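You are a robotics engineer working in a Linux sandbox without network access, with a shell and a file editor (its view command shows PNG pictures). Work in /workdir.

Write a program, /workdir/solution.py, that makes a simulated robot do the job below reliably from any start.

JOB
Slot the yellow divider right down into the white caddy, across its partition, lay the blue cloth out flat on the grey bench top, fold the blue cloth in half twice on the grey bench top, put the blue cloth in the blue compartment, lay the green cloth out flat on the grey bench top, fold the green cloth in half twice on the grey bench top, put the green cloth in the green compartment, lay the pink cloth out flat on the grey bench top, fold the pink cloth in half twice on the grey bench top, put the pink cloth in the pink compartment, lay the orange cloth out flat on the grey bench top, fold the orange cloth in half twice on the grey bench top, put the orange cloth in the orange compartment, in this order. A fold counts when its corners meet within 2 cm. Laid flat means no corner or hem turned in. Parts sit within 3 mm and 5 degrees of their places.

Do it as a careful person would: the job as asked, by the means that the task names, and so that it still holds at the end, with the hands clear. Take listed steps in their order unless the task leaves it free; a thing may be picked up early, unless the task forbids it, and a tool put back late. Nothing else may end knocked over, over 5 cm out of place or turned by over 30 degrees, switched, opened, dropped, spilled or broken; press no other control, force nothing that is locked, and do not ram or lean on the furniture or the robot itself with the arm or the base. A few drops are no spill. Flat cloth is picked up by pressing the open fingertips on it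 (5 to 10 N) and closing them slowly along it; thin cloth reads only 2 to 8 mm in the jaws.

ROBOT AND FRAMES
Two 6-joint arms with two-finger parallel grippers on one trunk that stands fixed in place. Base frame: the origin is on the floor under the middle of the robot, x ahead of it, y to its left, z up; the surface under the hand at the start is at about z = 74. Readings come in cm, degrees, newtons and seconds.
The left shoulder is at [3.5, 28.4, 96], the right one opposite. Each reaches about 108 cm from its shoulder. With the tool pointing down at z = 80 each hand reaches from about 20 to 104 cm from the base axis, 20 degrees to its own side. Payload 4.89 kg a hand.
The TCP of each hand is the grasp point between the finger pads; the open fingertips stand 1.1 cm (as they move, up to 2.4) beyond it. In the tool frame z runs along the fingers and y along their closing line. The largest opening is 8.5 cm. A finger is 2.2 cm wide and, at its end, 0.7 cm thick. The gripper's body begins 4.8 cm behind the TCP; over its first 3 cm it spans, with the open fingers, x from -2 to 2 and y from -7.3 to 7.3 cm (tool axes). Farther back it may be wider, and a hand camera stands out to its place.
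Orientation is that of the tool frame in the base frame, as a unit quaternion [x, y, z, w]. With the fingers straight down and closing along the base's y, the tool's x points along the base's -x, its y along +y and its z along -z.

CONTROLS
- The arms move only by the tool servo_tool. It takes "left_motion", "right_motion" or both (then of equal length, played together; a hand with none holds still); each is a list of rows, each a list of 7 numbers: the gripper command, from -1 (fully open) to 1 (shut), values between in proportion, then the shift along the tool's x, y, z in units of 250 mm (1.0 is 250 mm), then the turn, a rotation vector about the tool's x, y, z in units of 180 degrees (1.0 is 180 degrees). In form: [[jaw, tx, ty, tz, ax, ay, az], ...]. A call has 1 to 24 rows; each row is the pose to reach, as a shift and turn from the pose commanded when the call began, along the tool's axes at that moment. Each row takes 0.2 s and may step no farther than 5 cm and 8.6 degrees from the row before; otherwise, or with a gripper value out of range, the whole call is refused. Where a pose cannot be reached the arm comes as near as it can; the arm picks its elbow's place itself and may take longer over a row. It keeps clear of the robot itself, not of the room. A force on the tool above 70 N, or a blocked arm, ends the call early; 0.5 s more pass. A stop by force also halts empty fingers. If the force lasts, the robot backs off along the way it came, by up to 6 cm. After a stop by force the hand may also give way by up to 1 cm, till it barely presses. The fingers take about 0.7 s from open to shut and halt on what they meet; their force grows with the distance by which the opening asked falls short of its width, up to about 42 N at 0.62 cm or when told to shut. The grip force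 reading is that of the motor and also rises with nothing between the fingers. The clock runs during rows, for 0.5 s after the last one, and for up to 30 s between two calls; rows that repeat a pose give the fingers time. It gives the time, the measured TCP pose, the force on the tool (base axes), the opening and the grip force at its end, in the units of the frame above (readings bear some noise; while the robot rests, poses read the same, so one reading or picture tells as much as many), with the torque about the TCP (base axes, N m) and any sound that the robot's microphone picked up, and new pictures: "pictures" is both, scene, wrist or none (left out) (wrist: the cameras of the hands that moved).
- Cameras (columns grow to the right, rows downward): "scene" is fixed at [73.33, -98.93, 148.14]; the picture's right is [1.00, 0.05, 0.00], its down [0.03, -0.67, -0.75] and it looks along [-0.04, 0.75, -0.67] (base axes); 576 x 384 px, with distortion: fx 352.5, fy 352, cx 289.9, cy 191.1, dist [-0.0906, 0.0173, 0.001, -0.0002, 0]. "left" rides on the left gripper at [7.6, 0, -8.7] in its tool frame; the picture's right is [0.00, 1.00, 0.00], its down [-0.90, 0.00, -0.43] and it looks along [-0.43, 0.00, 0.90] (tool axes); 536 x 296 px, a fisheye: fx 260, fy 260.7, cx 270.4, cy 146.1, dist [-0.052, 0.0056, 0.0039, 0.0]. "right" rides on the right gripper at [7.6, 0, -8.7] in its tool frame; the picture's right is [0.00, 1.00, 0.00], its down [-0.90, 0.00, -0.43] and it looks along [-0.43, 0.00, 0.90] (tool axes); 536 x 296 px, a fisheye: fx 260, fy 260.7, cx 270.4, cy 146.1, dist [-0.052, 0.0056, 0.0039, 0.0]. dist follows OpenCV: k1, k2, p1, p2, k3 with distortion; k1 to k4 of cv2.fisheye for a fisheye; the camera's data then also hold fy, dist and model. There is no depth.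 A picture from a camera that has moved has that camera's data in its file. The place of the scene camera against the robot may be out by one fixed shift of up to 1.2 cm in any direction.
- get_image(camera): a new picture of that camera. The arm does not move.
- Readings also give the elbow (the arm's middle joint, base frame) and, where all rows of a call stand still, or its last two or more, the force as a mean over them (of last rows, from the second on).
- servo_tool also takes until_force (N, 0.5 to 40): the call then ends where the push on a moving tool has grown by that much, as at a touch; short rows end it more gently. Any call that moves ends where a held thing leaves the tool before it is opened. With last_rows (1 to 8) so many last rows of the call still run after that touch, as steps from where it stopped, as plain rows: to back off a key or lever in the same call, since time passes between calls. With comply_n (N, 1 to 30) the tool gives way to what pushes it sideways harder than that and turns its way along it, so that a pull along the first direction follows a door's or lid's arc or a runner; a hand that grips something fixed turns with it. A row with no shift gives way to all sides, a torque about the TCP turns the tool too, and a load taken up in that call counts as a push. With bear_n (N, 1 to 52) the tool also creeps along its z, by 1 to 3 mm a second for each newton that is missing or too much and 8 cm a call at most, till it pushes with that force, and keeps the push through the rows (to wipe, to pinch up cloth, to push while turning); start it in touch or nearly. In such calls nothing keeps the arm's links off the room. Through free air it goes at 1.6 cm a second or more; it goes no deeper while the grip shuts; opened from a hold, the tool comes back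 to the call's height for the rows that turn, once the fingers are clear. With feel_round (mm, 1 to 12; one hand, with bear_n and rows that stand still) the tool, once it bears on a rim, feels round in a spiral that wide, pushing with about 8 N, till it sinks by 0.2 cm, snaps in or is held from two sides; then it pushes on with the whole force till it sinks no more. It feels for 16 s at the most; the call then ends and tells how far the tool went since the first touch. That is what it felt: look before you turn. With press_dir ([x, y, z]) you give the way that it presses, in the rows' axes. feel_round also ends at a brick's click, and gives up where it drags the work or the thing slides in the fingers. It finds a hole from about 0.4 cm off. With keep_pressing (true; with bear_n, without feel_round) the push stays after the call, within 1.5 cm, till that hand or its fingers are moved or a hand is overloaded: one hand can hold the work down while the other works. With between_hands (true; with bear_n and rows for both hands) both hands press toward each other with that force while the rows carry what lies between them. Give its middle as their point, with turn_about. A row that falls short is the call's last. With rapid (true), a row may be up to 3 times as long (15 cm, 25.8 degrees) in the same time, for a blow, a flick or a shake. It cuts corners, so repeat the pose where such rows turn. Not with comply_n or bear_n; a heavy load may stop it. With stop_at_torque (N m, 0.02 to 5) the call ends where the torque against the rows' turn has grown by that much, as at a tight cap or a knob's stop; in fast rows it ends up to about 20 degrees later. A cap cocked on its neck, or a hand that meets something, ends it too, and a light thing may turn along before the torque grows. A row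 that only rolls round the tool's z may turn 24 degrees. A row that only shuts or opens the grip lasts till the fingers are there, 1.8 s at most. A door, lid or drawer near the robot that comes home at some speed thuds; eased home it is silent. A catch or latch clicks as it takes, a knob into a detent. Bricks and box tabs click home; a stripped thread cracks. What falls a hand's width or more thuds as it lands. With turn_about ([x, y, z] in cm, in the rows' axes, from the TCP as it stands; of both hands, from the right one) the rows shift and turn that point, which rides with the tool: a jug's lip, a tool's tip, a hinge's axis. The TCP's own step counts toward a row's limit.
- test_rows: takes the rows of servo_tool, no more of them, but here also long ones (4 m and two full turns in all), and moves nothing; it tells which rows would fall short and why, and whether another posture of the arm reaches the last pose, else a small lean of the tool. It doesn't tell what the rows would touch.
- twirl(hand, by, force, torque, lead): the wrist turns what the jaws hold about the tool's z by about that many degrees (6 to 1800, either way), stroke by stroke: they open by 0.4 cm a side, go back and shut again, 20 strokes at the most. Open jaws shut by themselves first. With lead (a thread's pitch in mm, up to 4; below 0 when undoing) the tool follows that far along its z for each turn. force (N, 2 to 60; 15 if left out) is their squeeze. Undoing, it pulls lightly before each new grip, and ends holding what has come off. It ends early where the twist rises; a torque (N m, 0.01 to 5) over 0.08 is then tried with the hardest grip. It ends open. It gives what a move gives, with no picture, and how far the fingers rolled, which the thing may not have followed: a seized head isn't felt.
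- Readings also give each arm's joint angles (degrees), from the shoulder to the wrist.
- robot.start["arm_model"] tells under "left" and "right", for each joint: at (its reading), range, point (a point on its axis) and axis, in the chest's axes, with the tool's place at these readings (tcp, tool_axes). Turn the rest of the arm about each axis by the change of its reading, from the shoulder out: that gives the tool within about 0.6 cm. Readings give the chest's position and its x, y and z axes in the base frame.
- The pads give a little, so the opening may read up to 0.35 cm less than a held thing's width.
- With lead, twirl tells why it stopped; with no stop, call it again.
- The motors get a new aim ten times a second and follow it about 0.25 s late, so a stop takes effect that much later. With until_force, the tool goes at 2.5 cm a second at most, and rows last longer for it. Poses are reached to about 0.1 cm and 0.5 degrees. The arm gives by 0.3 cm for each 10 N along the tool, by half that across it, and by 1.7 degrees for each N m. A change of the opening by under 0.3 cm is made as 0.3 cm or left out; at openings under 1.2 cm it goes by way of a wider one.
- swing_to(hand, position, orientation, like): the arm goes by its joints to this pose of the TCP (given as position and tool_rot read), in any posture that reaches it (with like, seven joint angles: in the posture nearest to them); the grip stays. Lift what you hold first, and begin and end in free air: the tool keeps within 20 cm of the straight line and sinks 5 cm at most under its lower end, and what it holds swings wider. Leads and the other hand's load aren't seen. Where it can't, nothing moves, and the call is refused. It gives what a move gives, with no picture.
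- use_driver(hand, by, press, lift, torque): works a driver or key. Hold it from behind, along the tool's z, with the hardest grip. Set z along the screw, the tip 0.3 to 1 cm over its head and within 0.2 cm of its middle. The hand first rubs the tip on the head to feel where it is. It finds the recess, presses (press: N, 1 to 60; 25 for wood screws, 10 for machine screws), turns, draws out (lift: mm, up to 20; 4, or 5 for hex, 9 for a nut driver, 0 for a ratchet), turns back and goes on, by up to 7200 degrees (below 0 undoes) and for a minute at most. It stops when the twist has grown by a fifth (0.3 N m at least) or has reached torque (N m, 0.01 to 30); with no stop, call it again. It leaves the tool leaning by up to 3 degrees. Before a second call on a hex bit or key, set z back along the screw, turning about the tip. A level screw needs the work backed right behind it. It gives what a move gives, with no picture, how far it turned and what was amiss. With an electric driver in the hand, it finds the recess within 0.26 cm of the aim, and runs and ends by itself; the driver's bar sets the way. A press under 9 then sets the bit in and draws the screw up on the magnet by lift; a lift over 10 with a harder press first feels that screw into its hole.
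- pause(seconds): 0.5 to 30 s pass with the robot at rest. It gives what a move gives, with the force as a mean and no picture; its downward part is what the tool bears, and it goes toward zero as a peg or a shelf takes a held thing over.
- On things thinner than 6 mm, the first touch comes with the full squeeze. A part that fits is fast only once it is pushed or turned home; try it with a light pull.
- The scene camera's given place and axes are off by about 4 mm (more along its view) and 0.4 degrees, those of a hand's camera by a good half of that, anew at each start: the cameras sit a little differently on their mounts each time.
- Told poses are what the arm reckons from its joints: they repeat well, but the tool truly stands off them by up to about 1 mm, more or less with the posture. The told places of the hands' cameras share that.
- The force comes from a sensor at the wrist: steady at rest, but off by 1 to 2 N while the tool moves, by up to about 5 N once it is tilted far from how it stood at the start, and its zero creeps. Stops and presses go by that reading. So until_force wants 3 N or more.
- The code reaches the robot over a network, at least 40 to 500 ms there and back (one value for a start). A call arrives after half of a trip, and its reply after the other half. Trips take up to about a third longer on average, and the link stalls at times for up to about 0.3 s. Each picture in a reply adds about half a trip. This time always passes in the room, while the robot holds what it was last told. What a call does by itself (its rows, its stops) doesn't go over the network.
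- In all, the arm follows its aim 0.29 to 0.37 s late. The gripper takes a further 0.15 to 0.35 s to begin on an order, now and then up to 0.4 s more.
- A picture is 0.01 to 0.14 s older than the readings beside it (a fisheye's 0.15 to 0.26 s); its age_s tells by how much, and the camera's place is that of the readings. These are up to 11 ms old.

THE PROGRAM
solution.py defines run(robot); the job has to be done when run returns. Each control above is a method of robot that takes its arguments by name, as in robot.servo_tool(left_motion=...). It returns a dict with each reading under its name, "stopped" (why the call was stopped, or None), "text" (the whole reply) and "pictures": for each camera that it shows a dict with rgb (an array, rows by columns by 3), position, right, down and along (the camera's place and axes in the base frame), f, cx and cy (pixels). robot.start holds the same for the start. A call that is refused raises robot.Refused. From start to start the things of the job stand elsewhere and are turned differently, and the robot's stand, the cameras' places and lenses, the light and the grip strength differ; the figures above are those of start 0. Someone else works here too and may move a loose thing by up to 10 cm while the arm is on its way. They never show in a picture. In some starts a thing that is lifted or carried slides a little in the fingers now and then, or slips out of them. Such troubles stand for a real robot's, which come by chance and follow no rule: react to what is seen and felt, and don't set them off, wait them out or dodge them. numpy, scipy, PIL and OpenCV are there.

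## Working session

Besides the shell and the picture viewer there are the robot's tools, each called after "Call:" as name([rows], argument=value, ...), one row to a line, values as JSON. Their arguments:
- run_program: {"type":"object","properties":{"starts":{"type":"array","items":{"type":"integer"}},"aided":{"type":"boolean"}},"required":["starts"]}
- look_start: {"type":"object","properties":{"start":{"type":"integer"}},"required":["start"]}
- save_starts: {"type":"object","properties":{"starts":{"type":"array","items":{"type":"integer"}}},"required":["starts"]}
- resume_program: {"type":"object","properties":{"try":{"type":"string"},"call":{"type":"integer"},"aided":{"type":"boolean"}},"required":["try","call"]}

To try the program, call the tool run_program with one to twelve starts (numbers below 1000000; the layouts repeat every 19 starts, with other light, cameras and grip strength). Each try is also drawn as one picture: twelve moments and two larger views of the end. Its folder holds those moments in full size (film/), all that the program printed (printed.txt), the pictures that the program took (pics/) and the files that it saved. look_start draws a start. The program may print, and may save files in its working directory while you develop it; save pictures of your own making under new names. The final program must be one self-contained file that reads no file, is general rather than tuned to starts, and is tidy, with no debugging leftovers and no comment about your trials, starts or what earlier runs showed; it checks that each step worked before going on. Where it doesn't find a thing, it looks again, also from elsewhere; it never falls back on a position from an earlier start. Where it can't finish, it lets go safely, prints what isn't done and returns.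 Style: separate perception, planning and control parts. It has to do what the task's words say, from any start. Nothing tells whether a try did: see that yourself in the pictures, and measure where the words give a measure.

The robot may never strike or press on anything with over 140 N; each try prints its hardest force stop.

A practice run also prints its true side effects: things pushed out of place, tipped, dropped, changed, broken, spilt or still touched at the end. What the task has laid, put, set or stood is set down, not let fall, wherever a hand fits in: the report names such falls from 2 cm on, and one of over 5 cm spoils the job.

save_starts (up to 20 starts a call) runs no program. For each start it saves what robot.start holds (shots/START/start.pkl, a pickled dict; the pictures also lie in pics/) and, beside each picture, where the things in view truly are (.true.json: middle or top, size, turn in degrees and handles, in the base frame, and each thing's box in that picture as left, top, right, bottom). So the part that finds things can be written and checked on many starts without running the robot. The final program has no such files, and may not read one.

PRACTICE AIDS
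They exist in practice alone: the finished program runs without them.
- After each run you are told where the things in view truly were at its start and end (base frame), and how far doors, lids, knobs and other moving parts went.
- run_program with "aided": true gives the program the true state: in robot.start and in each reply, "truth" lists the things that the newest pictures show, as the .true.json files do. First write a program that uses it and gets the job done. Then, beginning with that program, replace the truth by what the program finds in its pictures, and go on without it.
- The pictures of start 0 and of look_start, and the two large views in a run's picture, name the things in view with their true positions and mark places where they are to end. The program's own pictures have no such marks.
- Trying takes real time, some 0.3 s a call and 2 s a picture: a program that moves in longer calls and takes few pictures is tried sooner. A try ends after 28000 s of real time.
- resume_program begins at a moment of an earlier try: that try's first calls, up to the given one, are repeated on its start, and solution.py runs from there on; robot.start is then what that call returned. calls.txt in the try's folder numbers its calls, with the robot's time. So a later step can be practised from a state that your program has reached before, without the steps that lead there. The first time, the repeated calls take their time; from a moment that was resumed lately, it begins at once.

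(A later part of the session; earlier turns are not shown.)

Call:
run_program(starts=[3,4,6,13,17,18], aided=true)

```text
start 3: the program ran to its end; ended at 70 s after 45 calls; force stops 0; side effects: none; picture: runs/006_start3/film.png
truly, at the start (base frame, cm): yellow divider middle [49.0, -21.0, 77.2], turned -90.0 degrees; blue cloth middle [39.7, 20.2, 75.8], its own corners [[44.8, 21.9, 74.1], [37.1, 24.3, 74.1], [30.1, 11.2, 74.3], [50.0, 14.9, 74.1]], 36% lying open; grey bench top top [55.0, -12.7, 74.0], turned -90.0 degrees; blue compartment top [40.6, -33.6, 74.4], turned -90.0 degrees; green cloth middle [60.5, 28.4, 75.6], its own corners [[64.4, 20.8, 74.1], [68.2, 32.6, 75.7], [51.0, 37.6, 74.1], [49.9, 19.9, 76.7]], 46% lying open; green compartment top [40.6, -50.4, 74.4], turned -90.0 degrees; pink cloth middle [67.0, 11.4, 75.5], its own corners [[63.3, 19.5, 74.1], [63.6, 12.1, 74.1], [72.3, -0.1, 74.1], [75.3, 4.7, 74.8]], 24% lying open; pink compartment top [57.4, -33.6, 74.4], turned -90.0 degrees; orange cloth middle [71.2, -12.5, 75.5], its own corners [[69.2, -3.4, 74.1], [75.4, -11.4, 74.1], [76.0, -22.7, 74.5], [59.4, -9.6, 74.1]], 38% lying open; orange compartment top [57.4, -50.4, 74.4], turned -90.0 degrees; white cloth caddy middle [49.0, -42.0, 76.0], turned -90.0 degrees; divider stand middle [49.0, -21.0, 75.1], turned -90.0 degrees
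truly, at the end (base frame, cm): yellow divider middle [48.8, -41.9, 77.0], turned -90.0 degrees; blue cloth middle [39.7, 20.2, 75.8], its own corners [[44.8, 21.9, 74.1], [37.1, 24.3, 74.1], [30.1, 11.2, 74.3], [50.0, 14.9, 74.1]], 36% lying open; grey bench top top [55.0, -12.7, 74.0], turned -90.0 degrees; blue compartment top [40.4, -33.6, 74.4], turned -90.0 degrees; green cloth middle [60.5, 28.4, 75.6], its own corners [[64.4, 20.8, 74.1], [68.2, 32.6, 75.7], [51.0, 37.6, 74.1], [49.9, 19.9, 76.7]], 46% lying open; green compartment top [40.4, -50.4, 74.4], turned -90.0 degrees; pink cloth middle [67.0, 11.4, 75.5], its own corners [[63.3, 19.5, 74.1], [63.6, 12.1, 74.1], [72.3, -0.1, 74.1], [75.3, 4.7, 74.8]], 24% lying open; pink compartment top [57.2, -33.6, 74.4], turned -90.0 degrees; orange cloth middle [71.2, -12.5, 75.5], its own corners [[69.2, -3.4, 74.1], [75.4, -11.4, 74.1], [76.0, -22.7, 74.5], [59.5, -9.5, 74.1]], 38% lying open; orange compartment top [57.2, -50.4, 74.4], turned -90.0 degrees; divider stand middle [49.0, -21.0, 75.1], turned -90.0 degrees

start 4: the program ran to its end; ended at 87 s after 45 calls; force stops 0; side effects: none; picture: runs/006_start4/film.png
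truly, at the start (base frame, cm): yellow divider middle [54.0, -21.0, 77.2], turned -90.0 degrees; blue cloth middle [44.8, 20.2, 75.8], its own corners [[49.8, 21.9, 74.1], [42.1, 24.3, 74.1], [35.1, 11.2, 74.3], [55.0, 14.9, 74.1]], 36% lying open; grey bench top top [60.0, -12.7, 74.0], turned -90.0 degrees; blue compartment top [45.6, -33.6, 74.4], turned -90.0 degrees; green cloth middle [64.0, 30.6, 75.8], its own corners [[67.1, 31.2, 74.1], [64.9, 24.2, 74.1], [69.5, 27.4, 77.5], [69.0, 39.3, 74.1]], 23% lying open; green compartment top [45.6, -50.4, 74.4], turned -90.0 degrees; pink cloth middle [78.2, 12.8, 75.4], its own corners [[73.9, 19.4, 74.1], [71.7, 11.4, 74.1], [84.6, 2.1, 74.1], [87.1, 7.4, 74.5]], 29% lying open; pink compartment top [62.4, -33.6, 74.4], turned -90.0 degrees; orange cloth middle [76.2, -12.5, 75.5], its own corners [[74.2, -3.5, 74.1], [80.4, -11.4, 74.1], [81.0, -22.7, 74.5], [64.4, -9.6, 74.1]], 38% lying open; orange compartment top [62.4, -50.4, 74.4], turned -90.0 degrees; divider stand middle [54.0, -21.0, 75.1], turned -90.0 degrees; white cloth caddy middle [54.0, -42.0, 76.0], turned -90.0 degrees
truly, at the end (base frame, cm): yellow divider middle [54.3, -42.0, 77.0], turned -90.0 degrees; blue cloth middle [44.8, 20.2, 75.8], its own corners [[49.8, 21.9, 74.1], [42.1, 24.3, 74.1], [35.1, 11.2, 74.3], [55.0, 14.9, 74.1]], 36% lying open; grey bench top top [60.0, -12.7, 74.0], turned -90.0 degrees; blue compartment top [46.0, -33.7, 74.4], turned -90.0 degrees; green cloth middle [64.0, 30.6, 75.8], its own corners [[67.1, 31.2, 74.1], [64.9, 24.2, 74.1], [69.5, 27.4, 77.5], [69.0, 39.3, 74.1]], 23% lying open; green compartment top [46.0, -50.5, 74.4], turned -90.0 degrees; pink cloth middle [78.2, 12.8, 75.4],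 its own corners [[73.9, 19.4, 74.1], [71.7, 11.4, 74.1], [84.6, 2.1, 74.1], [87.1, 7.4, 74.5]], 29% lying open; pink compartment top [62.8, -33.7, 74.4], turned -90.0 degrees; orange cloth middle [76.2, -12.5, 75.5], its own corners [[74.2, -3.5, 74.1], [80.4, -11.4, 74.1], [81.0, -22.7, 74.5], [64.5, -9.6, 74.1]], 38% lying open; orange compartment top [62.8, -50.5, 74.4], turned -90.0 degrees; divider stand middle [54.0, -21.2, 75.1], turned -90.0 degrees; white cloth caddy middle [54.4, -42.1, 76.0], turned -90.0 degrees

start 6: the program ran to its end; ended at 85 s after 43 calls; force stops 0; side effects: none; picture: runs/006_start6/film.png
truly, at the start (base frame, cm): yellow divider middle [64.0, -11.0, 77.2], turned -90.0 degrees; blue cloth middle [54.8, 30.2, 75.8], its own corners [[59.8, 31.9, 74.1], [52.1, 34.3, 74.1], [45.1, 21.2, 74.3], [65.0, 24.9, 74.1]], 36% lying open; grey bench top top [70.0, -2.7, 74.0], turned -90.0 degrees; blue compartment top [55.6, -23.6, 74.4], turned -90.0 degrees; green cloth middle [74.6, 41.8, 75.8], its own corners [[77.4, 41.0, 74.1], [74.8, 34.7, 75.9], [80.1, 39.5, 77.0], [76.5, 53.4, 74.1]], 23% lying open; green compartment top [55.6, -40.4, 74.4], turned -90.0 degrees; pink cloth middle [87.3, 23.2, 75.5], its own corners [[83.5, 29.7, 74.1], [82.3, 21.4, 74.1], [92.1, 11.0, 74.1], [97.1, 23.5, 74.5]], 30% lying open; pink compartment top [72.4, -23.6, 74.4], turned -90.0 degrees; orange cloth middle [86.2, -2.5, 75.5], its own corners [[84.2, 6.5, 74.1], [90.4, -1.4, 74.1], [91.0, -12.7, 74.5], [74.4, 0.4, 74.1]], 38% lying open; orange compartment top [72.4, -40.4, 74.4], turned -90.0 degrees; white cloth caddy middle [64.0, -32.0, 76.0], turned -90.0 degrees; divider stand middle [64.0, -11.0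, 75.1], turned -90.0 degrees
truly, at the end (base frame, cm): yellow divider middle [64.4, -32.4, 77.0], turned -90.0 degrees; blue cloth middle [54.8, 30.2, 75.8], its own corners [[59.8, 31.9, 74.1], [52.1, 34.3, 74.1], [45.1, 21.2, 74.3], [65.0, 24.9, 74.1]], 36% lying open; grey bench top top [70.0, -2.7, 74.0], turned -90.0 degrees; blue compartment top [55.9, -24.0, 74.4], turned -90.0 degrees; green cloth middle [74.6, 41.8, 75.8], its own corners [[77.4, 41.0, 74.1], [74.8, 34.7, 75.9], [80.1, 39.5, 77.0], [76.5, 53.4, 74.1]], 23% lying open; green compartment top [56.0, -40.8, 74.4], turned -90.0 degrees; pink cloth middle [87.3, 23.2, 75.5], its own corners [[83.5, 29.7, 74.1], [82.3, 21.4, 74.1], [92.1, 11.0, 74.1], [97.1, 23.5, 74.5]], 30% lying open; pink compartment top [72.7, -23.9, 74.4], turned -90.0 degrees; orange cloth middle [86.2, -2.5, 75.5], its own corners [[84.2, 6.5, 74.1], [90.4, -1.4, 74.1], [91.0, -12.7, 74.5], [74.5, 0.4, 74.1]], 38% lying open; orange compartment top [72.8, -40.7, 74.4], turned -90.0 degrees; divider stand middle [64.0, -11.2, 75.1], turned -89.0 degrees; white cloth caddy middle [64.4, -32.4, 76.0], turned -90.0 degrees

start 13: the program ran to its end; ended at 70 s after 45 calls; force stops 0; side effects: none; picture: runs/006_start13/film.png
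truly, at the start (base frame, cm): yellow divider middle [69.0, -16.0, 77.2], turned -90.0 degrees; blue cloth middle [59.7, 25.2, 75.8], its own corners [[64.8, 26.9, 74.1], [57.1, 29.4, 74.1], [50.1, 16.2, 74.3], [70.0, 19.9, 74.1]], 36% lying open; grey bench top top [75.0, -7.7, 74.0], turned -90.0 degrees; blue compartment top [60.6, -28.6, 74.4], turned -90.0 degrees; green cloth middle [78.7, 36.3, 75.7], its own corners [[82.2, 36.0, 74.1], [80.5, 29.7, 74.4], [83.6, 34.7, 79.4], [82.6, 47.0, 74.1]], 27% lying open; green compartment top [60.6, -45.4, 74.4], turned -90.0 degrees; pink cloth middle [92.3, 18.5, 75.3], its own corners [[86.2, 22.8, 74.3], [85.2, 16.6, 74.1], [100.9, 10.0, 74.1], [101.8, 12.9, 74.2]], 27% lying open; pink compartment top [77.4, -28.6, 74.4], turned -90.0 degrees; orange cloth middle [91.2, -7.5, 75.5], its own corners [[89.2, 1.6, 74.1], [95.4, -6.4, 74.1], [96.0, -17.7, 74.5], [79.4, -4.6, 74.1]], 38% lying open; orange compartment top [77.4, -45.4, 74.4], turned -90.0 degrees; white cloth caddy middle [69.0, -37.0, 76.0], turned -90.0 degrees; divider stand middle [69.0, -16.0, 75.1], turned -90.0 degrees
truly, at the end (base frame, cm): yellow divider middle [68.8, -37.0, 77.0], turned -90.0 degrees; blue cloth middle [59.7, 25.2, 75.8], its own corners [[64.8, 26.9, 74.1], [57.1, 29.4, 74.1], [50.1, 16.2, 74.3], [70.0, 19.9, 74.1]], 36% lying open; grey bench top top [75.0, -7.7, 74.0], turned -90.0 degrees; blue compartment top [60.5, -28.6, 74.4], turned -90.0 degrees; green cloth middle [78.7, 36.3, 75.7], its own corners [[82.2, 36.0, 74.1], [80.5, 29.7, 74.4], [83.6, 34.7, 79.4], [82.6, 47.0, 74.1]], 27% lying open; green compartment top [60.5, -45.4, 74.4], turned -90.0 degrees; pink cloth middle [92.3, 18.5, 75.3],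 its own corners [[86.2, 22.8, 74.3], [85.2, 16.6, 74.1], [100.9, 10.0, 74.1], [101.8, 12.9, 74.2]], 27% lying open; pink compartment top [77.3, -28.6, 74.4], turned -90.0 degrees; orange cloth middle [91.2, -7.5, 75.5], its own corners [[89.2, 1.6, 74.1], [95.4, -6.4, 74.1], [96.0, -17.7, 74.5], [79.5, -4.5, 74.1]], 38% lying open; orange compartment top [77.3, -45.4, 74.4], turned -90.0 degrees; divider stand middle [69.0, -15.9, 75.1], turned -89.0 degrees; white cloth caddy middle [68.9, -37.0, 76.0], turned -90.0 degrees

start 17: the program ran to its end; ended at 78 s after 45 calls; force stops 0; side effects: none; picture: runs/006_start17/film.png
truly, at the start (base frame, cm): yellow divider middle [54.0, -26.0, 77.2], turned -90.0 degrees; blue cloth middle [44.8, 15.2, 75.8], its own corners [[49.8, 16.9, 74.1], [42.1, 19.3, 74.1], [35.1, 6.2, 74.3], [55.0, 9.9, 74.1]], 36% lying open; grey bench top top [60.0, -17.7, 74.0], turned -90.0 degrees; blue compartment top [45.6, -38.6, 74.4], turned -90.0 degrees; green cloth middle [70.9, 23.4, 75.6], its own corners [[75.9, 22.5, 74.1], [68.7, 16.3, 74.1], [75.5, 20.4, 76.1], [79.1, 30.3, 74.1]], 25% lying open; green compartment top [45.6, -55.4, 74.4], turned -90.0 degrees; pink cloth middle [74.9, 4.0, 75.2], its own corners [[70.5, 10.0, 74.2], [66.8, 4.4, 74.1], [80.3, -7.6, 74.3], [82.1, -4.0, 74.2]], 28% lying open; pink compartment top [62.4, -38.6, 74.4], turned -90.0 degrees; orange cloth middle [76.2, -17.5, 75.5], its own corners [[74.2, -8.5, 74.1], [80.4, -16.4, 74.1], [81.0, -27.7, 74.5], [64.4, -14.6, 74.1]], 38% lying open; orange compartment top [62.4, -55.4, 74.4], turned -90.0 degrees; divider stand middle [54.0, -26.0, 75.1], turned -90.0 degrees; white cloth caddy middle [54.0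, -47.0, 76.0], turned -90.0 degrees
truly, at the end (base frame, cm): yellow divider middle [53.6, -47.4, 78.8], turned -90.0 degrees; blue cloth middle [44.8, 15.2, 75.8], its own corners [[49.8, 16.9, 74.1], [42.1, 19.3, 74.1], [35.1, 6.2, 74.3], [55.0, 9.9, 74.1]], 36% lying open; grey bench top top [60.0, -17.7, 74.0], turned -90.0 degrees; blue compartment top [45.7, -38.9, 74.4], turned -90.0 degrees; green cloth middle [70.9, 23.4, 75.6], its own corners [[75.9, 22.5, 74.1], [68.7, 16.3, 74.1], [75.5, 20.4, 76.1], [79.1, 30.3, 74.1]], 25% lying open; green compartment top [45.6, -55.7, 74.4], turned -90.0 degrees; pink cloth middle [74.9, 4.0, 75.2], its own corners [[70.5, 10.0, 74.2], [66.8, 4.4, 74.1], [80.3, -7.6, 74.3], [82.1, -4.0, 74.2]], 28% lying open; pink compartment top [62.5, -38.9, 74.4], turned -90.0 degrees; orange cloth middle [76.2, -17.5, 75.5], its own corners [[74.2, -8.5, 74.1], [80.4, -16.4, 74.1], [81.0, -27.7, 74.5], [64.5, -14.6, 74.1]], 38% lying open; orange compartment top [62.4, -55.7, 74.4], turned -90.0 degrees; divider stand middle [54.0, -26.0, 75.1], turned -90.0 degrees

start 18: the program ran to its end; ended at 76 s after 45 calls; force stops 0; side effects: none; picture: runs/006_start18/film.png
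truly, at the start (base frame, cm): yellow divider middle [69.0, -31.0, 77.2], turned -90.0 degrees; blue cloth middle [59.8, 10.2, 75.8], its own corners [[64.8, 11.9, 74.1], [57.1, 14.4, 74.1], [50.1, 1.2, 74.3], [70.0, 4.9, 74.1]], 36% lying open; grey bench top top [75.0, -22.7, 74.0], turned -90.0 degrees; blue compartment top [60.6, -43.6, 74.4], turned -90.0 degrees; green cloth middle [78.9, 21.3, 75.7], its own corners [[82.6, 21.0, 74.1], [79.7, 14.3, 74.1], [84.7, 22.3, 79.0], [82.0, 32.5, 74.1]], 26% lying open; green compartment top [60.6, -60.4, 74.4], turned -90.0 degrees; pink cloth middle [90.8, 3.2, 75.5], its own corners [[84.7, 9.0, 74.5], [80.3, 3.9, 74.1], [98.4, -5.8, 74.1], [101.1, 4.2, 74.3]], 35% lying open; pink compartment top [77.4, -43.6, 74.4], turned -90.0 degrees; orange cloth middle [91.2, -22.5, 75.5], its own corners [[89.2, -13.4, 74.1], [95.4, -21.4, 74.1], [96.0, -32.7, 74.5], [79.5, -19.6, 74.1]], 38% lying open; orange compartment top [77.4, -60.4, 74.4], turned -90.0 degrees; white cloth caddy middle [69.0, -52.0, 76.0], turned -90.0 degrees; divider stand middle [69.0, -31.0, 75.1], turned -90.0 degrees
truly, at the end (base frame, cm): yellow divider middle [68.9, -52.2, 78.9], turned -90.0 degrees; blue cloth middle [59.8, 10.2, 75.8], its own corners [[64.8, 11.9, 74.1], [57.1, 14.4, 74.1], [50.1, 1.2, 74.3], [70.0, 4.9, 74.1]], 36% lying open; grey bench top top [75.0, -22.7, 74.0], turned -90.0 degrees; blue compartment top [60.4, -43.6, 74.4], turned -90.0 degrees; green cloth middle [78.9, 21.3, 75.7], its own corners [[82.6, 21.0, 74.1], [79.7, 14.3, 74.1], [84.7, 22.3, 79.0], [82.0, 32.5, 74.1]], 26% lying open; green compartment top [60.4, -60.4, 74.4], turned -90.0 degrees; pink cloth middle [90.8, 3.2, 75.5], its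 own corners [[84.7, 9.0, 74.5], [80.3, 3.9, 74.1], [98.4, -5.8, 74.1], [101.1, 4.2, 74.3]], 35% lying open; pink compartment top [77.2, -43.6, 74.4], turned -90.0 degrees; orange cloth middle [91.2, -22.5, 75.5], its own corners [[89.2, -13.4, 74.1], [95.4, -21.4, 74.1], [96.0, -32.7, 74.5], [79.5, -19.5, 74.1]], 38% lying open; orange compartment top [77.2, -60.4, 74.4], turned -90.0 degrees; divider stand middle [69.0, -31.2, 75.1], turned -90.0 degrees; white cloth caddy middle [68.8, -52.0, 76.0], turned -90.0 degrees
```

```bash
cd /workdir; cat runs/006_start3/log.txt | cut -c1-250; for s in 4 6 13 17 18; do echo $s; grep -E "CADDY|CLOSE|DIV|RESULT|FELT|PUSHED|>>" runs/006_start$s/log.txt | cut -c1-200; done
```

```text
[None, Placed(position=array([ 49.95, -41.75,  74.4 ]), yaw=-0.3472310560145904), Placed(position=array([ 48.52, -43.72,  74.4 ]), yaw=-0.17521320681171568)]
  #1 3s t=2.7  | l [48.0, 41.95, 103.96] F[0.2, -0.7, -0.4] w8.53 g0.0 | r [54.5, -41.77, 105.4] F[0.7, -0.3, 0.2] w8.53 g0.3
  #2 look right
  #3 7s t=6.3  | l [48.09, 42.01, 104.07] F[-0.1, -0.4, -0.4] w8.53 g0.0 | r [49.94, -43.23, 93.44] F[0.4, 0.4, 0.1] w8.53 g0.0
  #4 look right
  #5 12s t=10.0  | l [47.91, 41.99, 103.97] F[0.4, -0.2, -0.3] w8.53 g0.0 | r [54.54, -41.76, 83.26] F[0.5, 0.1, 0.4] w8.53 g0.1
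  #6 look right
  #7 16s t=13.6  | l [48.08, 42.05, 103.97] F[0.2, -0.3, -0.6] w8.53 g0.1 | r [49.88, -33.22, 93.45] F[0.3, 0.7, 0.4] w8.53 g0.1
  #8 look right
Placed(position=array([ 48.8 , -42.35,  74.4 ]), yaw=-0.5100432112525375)
CADDY Placed(position=array([ 48.9 , -42.04,  73.87]), yaw=np.float64(0.01799988742645408)) [ 0.07  0.1   0.01 -0.01 -0.38  0.06]
TRUE white cloth caddy [49.0, -42.0, 76.0] -90.0 0
Placed(position=array([ 49.16, -21.24,  77.2 ]), yaw=0.6510629057884216)
  #9 20s t=16.4  | r [49.22, -22.0, 91.03] F[-0.1, 0.1, 0.0] w8.53 g0.1
  #10 look right
  #11 25s t=22.2  | r [49.16, -20.48, 91.06] F[-0.1, 0.5, -0.1] w8.53 g0.1
  #12 look right
DIV Placed(position=array([ 48.87, -20.66,  76.67]), yaw=np.float64(0.06684372887907301))
DIV Placed(position=array([ 48.85, -21.31,  76.73]), yaw=np.float64(0.07549077128343308))
DIV Placed(position=array([ 48.99, -20.93,  76.77]), yaw=np.float64(-0.09368190255056015))
DIV Placed(position=array([ 49.31, -21.01,  77.36]), yaw=np.float64(0.059014216505915755))
TRUE yellow divider [49.0, -21.0, 77.2] -90.0 0
  #13 31s t=26.3  | r [49.26, -21.04, 83.75] F[0.3, 0.3, 0.4] w3.0 g0.1
  #14 look right
  #15 33s t=27.9 settle | r [49.34, -20.99, 79.8] F[0.4, 0.1, 0.9] w3.0 g0.1
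  #16 34s t=29.2 settle | r [49.34, -20.99, 79.7] F[-0.2, 0.4, 0.3] w3.0 g0.0
  #17 36s t=30.5 settle | r [49.37, -21.0, 79.8] F[-0.2, 0.6, 0.4] w3.0 g0.1
  #18 39s t=33.4 grip | r [49.31, -21.07, 79.79] F[-0.04, 0.54, 0.21] w0.4 g28.3
Pose(position=array([ 49.37, -21.  ,  79.8 ]), yaw=np.float64(-0.11459152082898783), lean=np.float64(-0.0), opening=3.0, roll=np.float64(0.0)) Pose(position=array([ 49.31, -21.07,  79.79]), yaw=np.float64(-0.11459152082901447), lean=np.float64(-0.0),
  #19 42s t=35.1  | r [49.27, -20.99, 84.37] F[-0.3, 0.3, -1.2] w0.4 g28.5
  #20 look right
TRUE yellow divider [49.0, -20.9, 81.8] -90.0 0
  #21 46s t=38.0  | r [49.03, -42.06, 84.42] F[0.2, 0.7, -0.5] w0.4 g28.5
  #22 look right
TRUE yellow divider [48.7, -42.0, 81.8] -90.0 0
CLOSE Placed(position=array([ 49.08, -41.99,  73.93]), yaw=np.float64(-0.01692342071994061))
  #23 49s t=39.7 settle | r [49.07, -41.98, 83.59] F[-0.1, 0.1, -0.4] w0.4 g27.8
  #24 51s t=41.0 settle | r [49.06, -41.97, 83.63] F[0.3, 0.1, -0.1] w0.4 g28.3
  #25 53s t=42.3 settle | r [49.06, -41.98, 83.65] F[0.0, 0.0, -0.4] w0.4 g28.2
Pose(position=array([ 49.06, -41.98,  83.65]), yaw=np.float64(0.22918258329452712), lean=np.float64(-0.00022918197214323452), opening=0.0, roll=np.float64(-0.11459106246551531))
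  #26 look right
TRUE yellow divider [48.8, -42.0, 81.1] -90.0 0
  #27 59s t=45.6  | r [49.24, -41.97, 81.24] F[0.9, 0.2, 0.3] w0.4 g28.5 >> ["stopped in row 11 (right hand): the force on the tool changed by as much as was asked; the commanded pose now lies on the row's line, as far along as the tool got"]
RESULT -1.4789398584643436 [0.0, -0.09, 0.0]
  #28 look right
TRUE yellow divider [48.9, -42.0, 78.7] -90.0 6
  #29 65s t=49.2 grip | r [49.14, -42.04, 80.43] F[-0.23, 0.65, 5.8] w0.4 g28.5 >> ['stopped in row 3 (right hand): it sank and bears again, or is held from two sides; the commanded pose is now the measured one']
FELT -0.6689398584643556 [-0.05, 0.0, 0.0]
  #30 look right
TRUE yellow divider [48.9, -42.0, 77.9] -90.0 3
  #31 69s t=51.9 grip | r [49.14, -42.04, 80.42] F[-3.28, 0.91, 17.21] w0.4 g28.4
PUSHED -0.6589398584643504
  #32 72s t=55.0 grip | r [49.18, -42.07, 80.39] F[-0.09, 0.41, 1.37] w3.0 g0.1
  #33 74s t=56.5  | r [49.1, -42.03, 89.74] F[-0.4, 0.6, 0.1] w3.0 g0.1
  #34 look right
TRUE yellow divider [48.8, -41.9, 77.0] -90.0 0
TRUE white cloth caddy [48.8, -42.0, 76.0] -90.0 0
  #35 78s t=59.4  | l [63.42, 21.95, 113.81] F[0.3, -0.1, -0.2] w8.53 g0.0 | r [63.27, -22.09, 113.84] F[0.1, -0.2, 0.4] w8.53 g0.0
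  #36 look left
  #37 look right
  #38 82s t=62.2  | l [45.08, 20.27, 99.92] F[0.5, -0.4, -0.1] w8.53 g0.0 | r [48.1, -41.98, 103.88] F[0.2, 0.8, 0.5] w8.53 g0.0
  #39 look left
  #40 84s t=64.4  | l [66.0, 28.38, 99.62] F[0.6, -0.2, -0.8] w8.53 g0.1 | r [48.09, -41.96, 104.04] F[0.7, 0.3, 0.1] w8.53 g0.1
  #41 look left
  #42 87s t=66.7  | l [72.37, 11.27, 99.84] F[0.4, -0.1, 0.0] w8.53 g0.2 | r [47.99, -42.02, 104.07] F[0.0, 0.6, -0.1] w8.53 g0.1
  #43 look left
  #44 91s t=69.9  | l [48.1, 42.13, 103.93] F[0.4, -0.6, -0.8] w8.53 g0.0 | r [76.48, -12.38, 99.61] F[0.1, -0.3, -0.2] w8.53 g0.1
  #45 look right
4
CADDY Placed(position=array([ 54.01, -42.17,  74.32]), yaw=np.float64(-0.11897342424401064)) [-0.04 -0.04  0.28 -0.15 -0.44 -0.24]
DIV Placed(position=array([ 53.84, -21.03,  76.98]), yaw=np.float64(-0.3580628220922883))
DIV Placed(position=array([ 54.01, -21.27,  77.1 ]), yaw=np.float64(-0.1181773585363185))
DIV Placed(position=array([ 54.14, -21.16,  77.31]), yaw=np.float64(-0.172808317057688))
DIV Placed(position=array([ 54.11, -21.17,  77.33]), yaw=np.float64(-0.12389676635370335))
CLOSE Placed(position=array([ 54.07, -42.14,  74.4 ]), yaw=np.float64(-0.09556406555766175))
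  #27 61s t=47.2  | r [54.05, -42.1, 80.42] F[1.5, 0.2, 0.3] w0.4 g27.1 >> ["stopped in row 13 (right hand): the force on the tool changed by as much as was asked; the commanded pose now lies on the r
RESULT -0.690096795359807 [0.0, 0.15, 0.05]
FELT -0.6800967953598018 [0.06, 0.18, 0.27]
PUSHED -0.6700967953598109
6
CADDY Placed(position=array([ 64.09, -32.08,  75.14]), yaw=np.float64(0.4588258094034234)) [ 0.1   0.22 -0.28 -0.18  0.06  0.83]
DIV Placed(position=array([ 63.3 , -10.86,  76.72]), yaw=np.float64(0.4131646524630211))
DIV Placed(position=array([ 63.98, -10.76,  77.81]), yaw=np.float64(0.5283717951357823))
DIV Placed(position=array([ 64.02, -10.96,  77.98]), yaw=np.float64(0.3765528009143607))
DIV Placed(position=array([ 63.61, -11.08,  77.19]), yaw=np.float64(0.45978152696561025))
CLOSE Placed(position=array([ 63.9 , -32.08,  75.12]), yaw=np.float64(0.47060854232136967))
  #25 61s t=46.9  | r [63.95, -32.03, 82.67] F[0.3, -0.1, 0.4] w0.41 g22.4 >> ["stopped in row 6 (right hand): the force on the tool changed by as much as was asked; the commanded pose now lies on the
RESULT -3.0803939817996593 [0.03, -0.09, 0.02]
  #27 86s t=58.9 grip | r [63.96, -32.35, 80.38] F[-0.52, 0.18, 5.6] w0.41 g22.0 >> ['stopped in row 3 (right hand): it sank and bears again, or is held from two sides; the commanded pose is now the m
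FELT -0.790393981799653 [0.03, 0.01, 0.01]
PUSHED -0.7803939817996621
13
CADDY Placed(position=array([ 69.15, -36.89,  74.02]), yaw=np.float64(0.3829246237109081)) [-0.07  0.17  0.18  0.08 -0.41  0.27]
DIV Placed(position=array([ 69.34, -14.83,  75.23]), yaw=np.float64(0.39599309528195664))
DIV Placed(position=array([ 69.01, -16.2 ,  76.83]), yaw=np.float64(0.5015888051374175))
DIV Placed(position=array([ 69.15, -15.82,  76.95]), yaw=np.float64(0.35390352530000124))
DIV Placed(position=array([ 69.52, -15.91,  77.43]), yaw=np.float64(0.4304026894151391))
CLOSE Placed(position=array([ 69.3 , -36.89,  74.06]), yaw=np.float64(0.41905260364166513))
  #27 56s t=43.6  | r [69.27, -36.85, 81.41] F[0.5, 0.2, 2.2] w0.38 g28.4 >> ["stopped in row 10 (right hand): the force on the tool changed by as much as was asked; the commanded pose now lies on the
RESULT -1.577879278447739 [0.0, 0.01, -0.01]
  #29 65s t=48.3 grip | r [69.29, -36.99, 80.39] F[-1.31, -0.11, 6.67] w0.38 g28.3 >> ['stopped in row 3 (right hand): it sank and bears again, or is held from two sides; the commanded pose is now the
FELT -0.5578792784477429 [0.02, 0.06, 0.03]
PUSHED -0.5478792784477378
17
CADDY Placed(position=array([ 53.9 , -46.97,  73.52]), yaw=np.float64(0.059318319428333335)) [-0.07 -0.17  0.3   0.51 -0.11  0.2 ]
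DIV Placed(position=array([ 53.61, -25.37,  76.17]), yaw=np.float64(-0.02787335808514383))
DIV Placed(position=array([ 53.79, -26.48,  76.38]), yaw=np.float64(0.1613697913544027))
DIV Placed(position=array([ 53.97, -25.91,  76.45]), yaw=np.float64(0.04747943860607785))
DIV Placed(position=array([ 54.47, -26.  ,  77.37]), yaw=np.float64(0.0848881463067292))
CLOSE Placed(position=array([ 54.15, -47.09,  73.54]), yaw=np.float64(0.08954582325838448))
  #27 53s t=38.9  | r [54.12, -47.03, 82.94] F[-0.3, 0.3, -0.8] w0.4 g22.3 >> ["stopped in row 5 (right hand): the force on the tool changed by as much as was asked; the commanded pose now lies on the
RESULT -3.166481527167903 [-0.02, -0.04, -0.01]
FELT -1.4264815271679083 [0.03, -0.27, 0.11]
PUSHED -1.4164815271679032
18
CADDY Placed(position=array([ 69.13, -52.14,  73.91]), yaw=np.float64(0.2875327838603988)) [-0.15 -0.23  0.49  0.36  0.13  0.17]
DIV Placed(position=array([ 68.7 , -30.71,  76.49]), yaw=np.float64(0.2580856554322197))
DIV Placed(position=array([ 69.03, -31.42,  76.74]), yaw=np.float64(0.3229274404482162))
DIV Placed(position=array([ 69.06, -31.02,  76.71]), yaw=np.float64(0.21920895360768292))
DIV Placed(position=array([ 69.45, -31.14,  77.33]), yaw=np.float64(0.3046946671596859))
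CLOSE Placed(position=array([ 69.31, -52.12,  74.01]), yaw=np.float64(0.31987166167221875))
  #27 62s t=46.5  | r [69.34, -52.08, 82.79] F[0.2, 0.1, -0.7] w0.4 g33.5 >> ["stopped in row 5 (right hand): the force on the tool changed by as much as was asked; the commanded pose now lies on the 
RESULT -3.0609269486148634 [-0.04, 0.01, 0.01]
  #29 70s t=51.8 grip | r [69.54, -52.2, 81.37] F[1.44, 0.19, 5.69] w0.4 g33.1 >> ['stopped in row 3 (right hand): it sank and bears again, or is held from two sides; the commanded pose is now the mea
FELT -1.6409269486148617 [0.04, -0.08, 0.03]
PUSHED -1.6209269486148514
```

```bash
cd /workdir && ls && cat build.sh && wc -l src/* && cat src/p0_head.py
```

```text
__pycache__
build.sh
col.py
lib.py
mont.py
pics
runs
shots
solution.py
src
start0
v
#!/bin/bash
cd /workdir
if [ -n "$1" ]; then cat src/p[0-9]*.py src/dev.py src/$1 > solution.py; else cat src/p[0-9]*.py > solution.py; fi
cat src/p[0-9]*.py > lib.py
python3 -m py_compile solution.py
   84 src/base0.py
   34 src/dev.py
   20 src/e1.py
   30 src/e2.py
   25 src/e3.py
   33 src/e4.py
   39 src/e5.py
   25 src/geo.py
   82 src/p0_head.py
  259 src/p1_percep.py
  109 src/p2_plan.py
  104 src/p3_control.py
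  844 total
"""Slots the divider into the caddy, then lays out, folds and puts away four cloths.

Parts: geometry, perception, planning, control and the job itself. Units: cm, degrees, newtons.
"""
import itertools
from dataclasses import dataclass, replace

import cv2
import numpy as np
from scipy import ndimage
from scipy.optimize import least_squares
from scipy.spatial.transform import Rotation

HANDS = ("left", "right")
SIDE = {"left": 1.0, "right": -1.0}
OTHER = {"left": "right", "right": "left"}
CLOTHS = ("blue", "green", "pink", "orange")

NOMINAL_BENCH_Z = 74.0
FULL_OPENING = 8.5
FINGERTIP = 2.4  # how far the shut fingertips stand beyond the TCP

# The caddy in its own frame, whose x runs along the divider's slot.
CADDY_SIDE, CADDY_HEIGHT, CADDY_FLOOR = 34.0, 4.0, 0.4
LABEL_SIDE = 12.8
LABELS = {"blue": (-8.4, 8.4), "green": (-8.4, -8.4), "pink": (8.4, 8.4), "orange": (8.4, -8.4)}
DIVIDER_SIZE = np.array([33.0, 0.4, 5.2])


class Trouble(Exception):
    """A step did not go as planned."""


# ======================================================================================
# Geometry
# ======================================================================================

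def turn(axis, degrees):
    return Rotation.from_euler(axis, degrees, degrees=True).as_matrix()


def norm(v):
    return np.linalg.norm(v, axis=-1)


def unit(v):
    v = np.asarray(v, float)
    return v / (norm(v)[..., None] + 1e-12)


def heading(v):
    return float(np.degrees(np.arctan2(v[1], v[0])))


def direction(degrees):
    return np.array([np.cos(np.radians(degrees)), np.sin(np.radians(degrees))])


def leftward(v):
    return np.stack([-v[..., 1], v[..., 0]], -1)


def cross(a, b):
    return a[..., 0] * b[..., 1] - a[..., 1] * b[..., 0]


def wrap(angle, period=360.0, about=0.0):
    return (angle - about + period / 2) % period - period / 2 + about


def at_height(xy, z):
    xy = np.asarray(xy, float)[..., :2]
    return np.concatenate([xy, np.full(xy.shape[:-1] + (1,), z)], -1)


def rectangle(centre, yaw, length, width):
    """The corners of a rectangle, anticlockwise."""
    u = direction(yaw)
    signs = np.array([[1, 1], [-1, 1], [-1, -1], [1, -1]]) / 2
    return np.asarray(centre)[:2] + (signs * [length, width]) @ np.array([u, leftward(u)])
```

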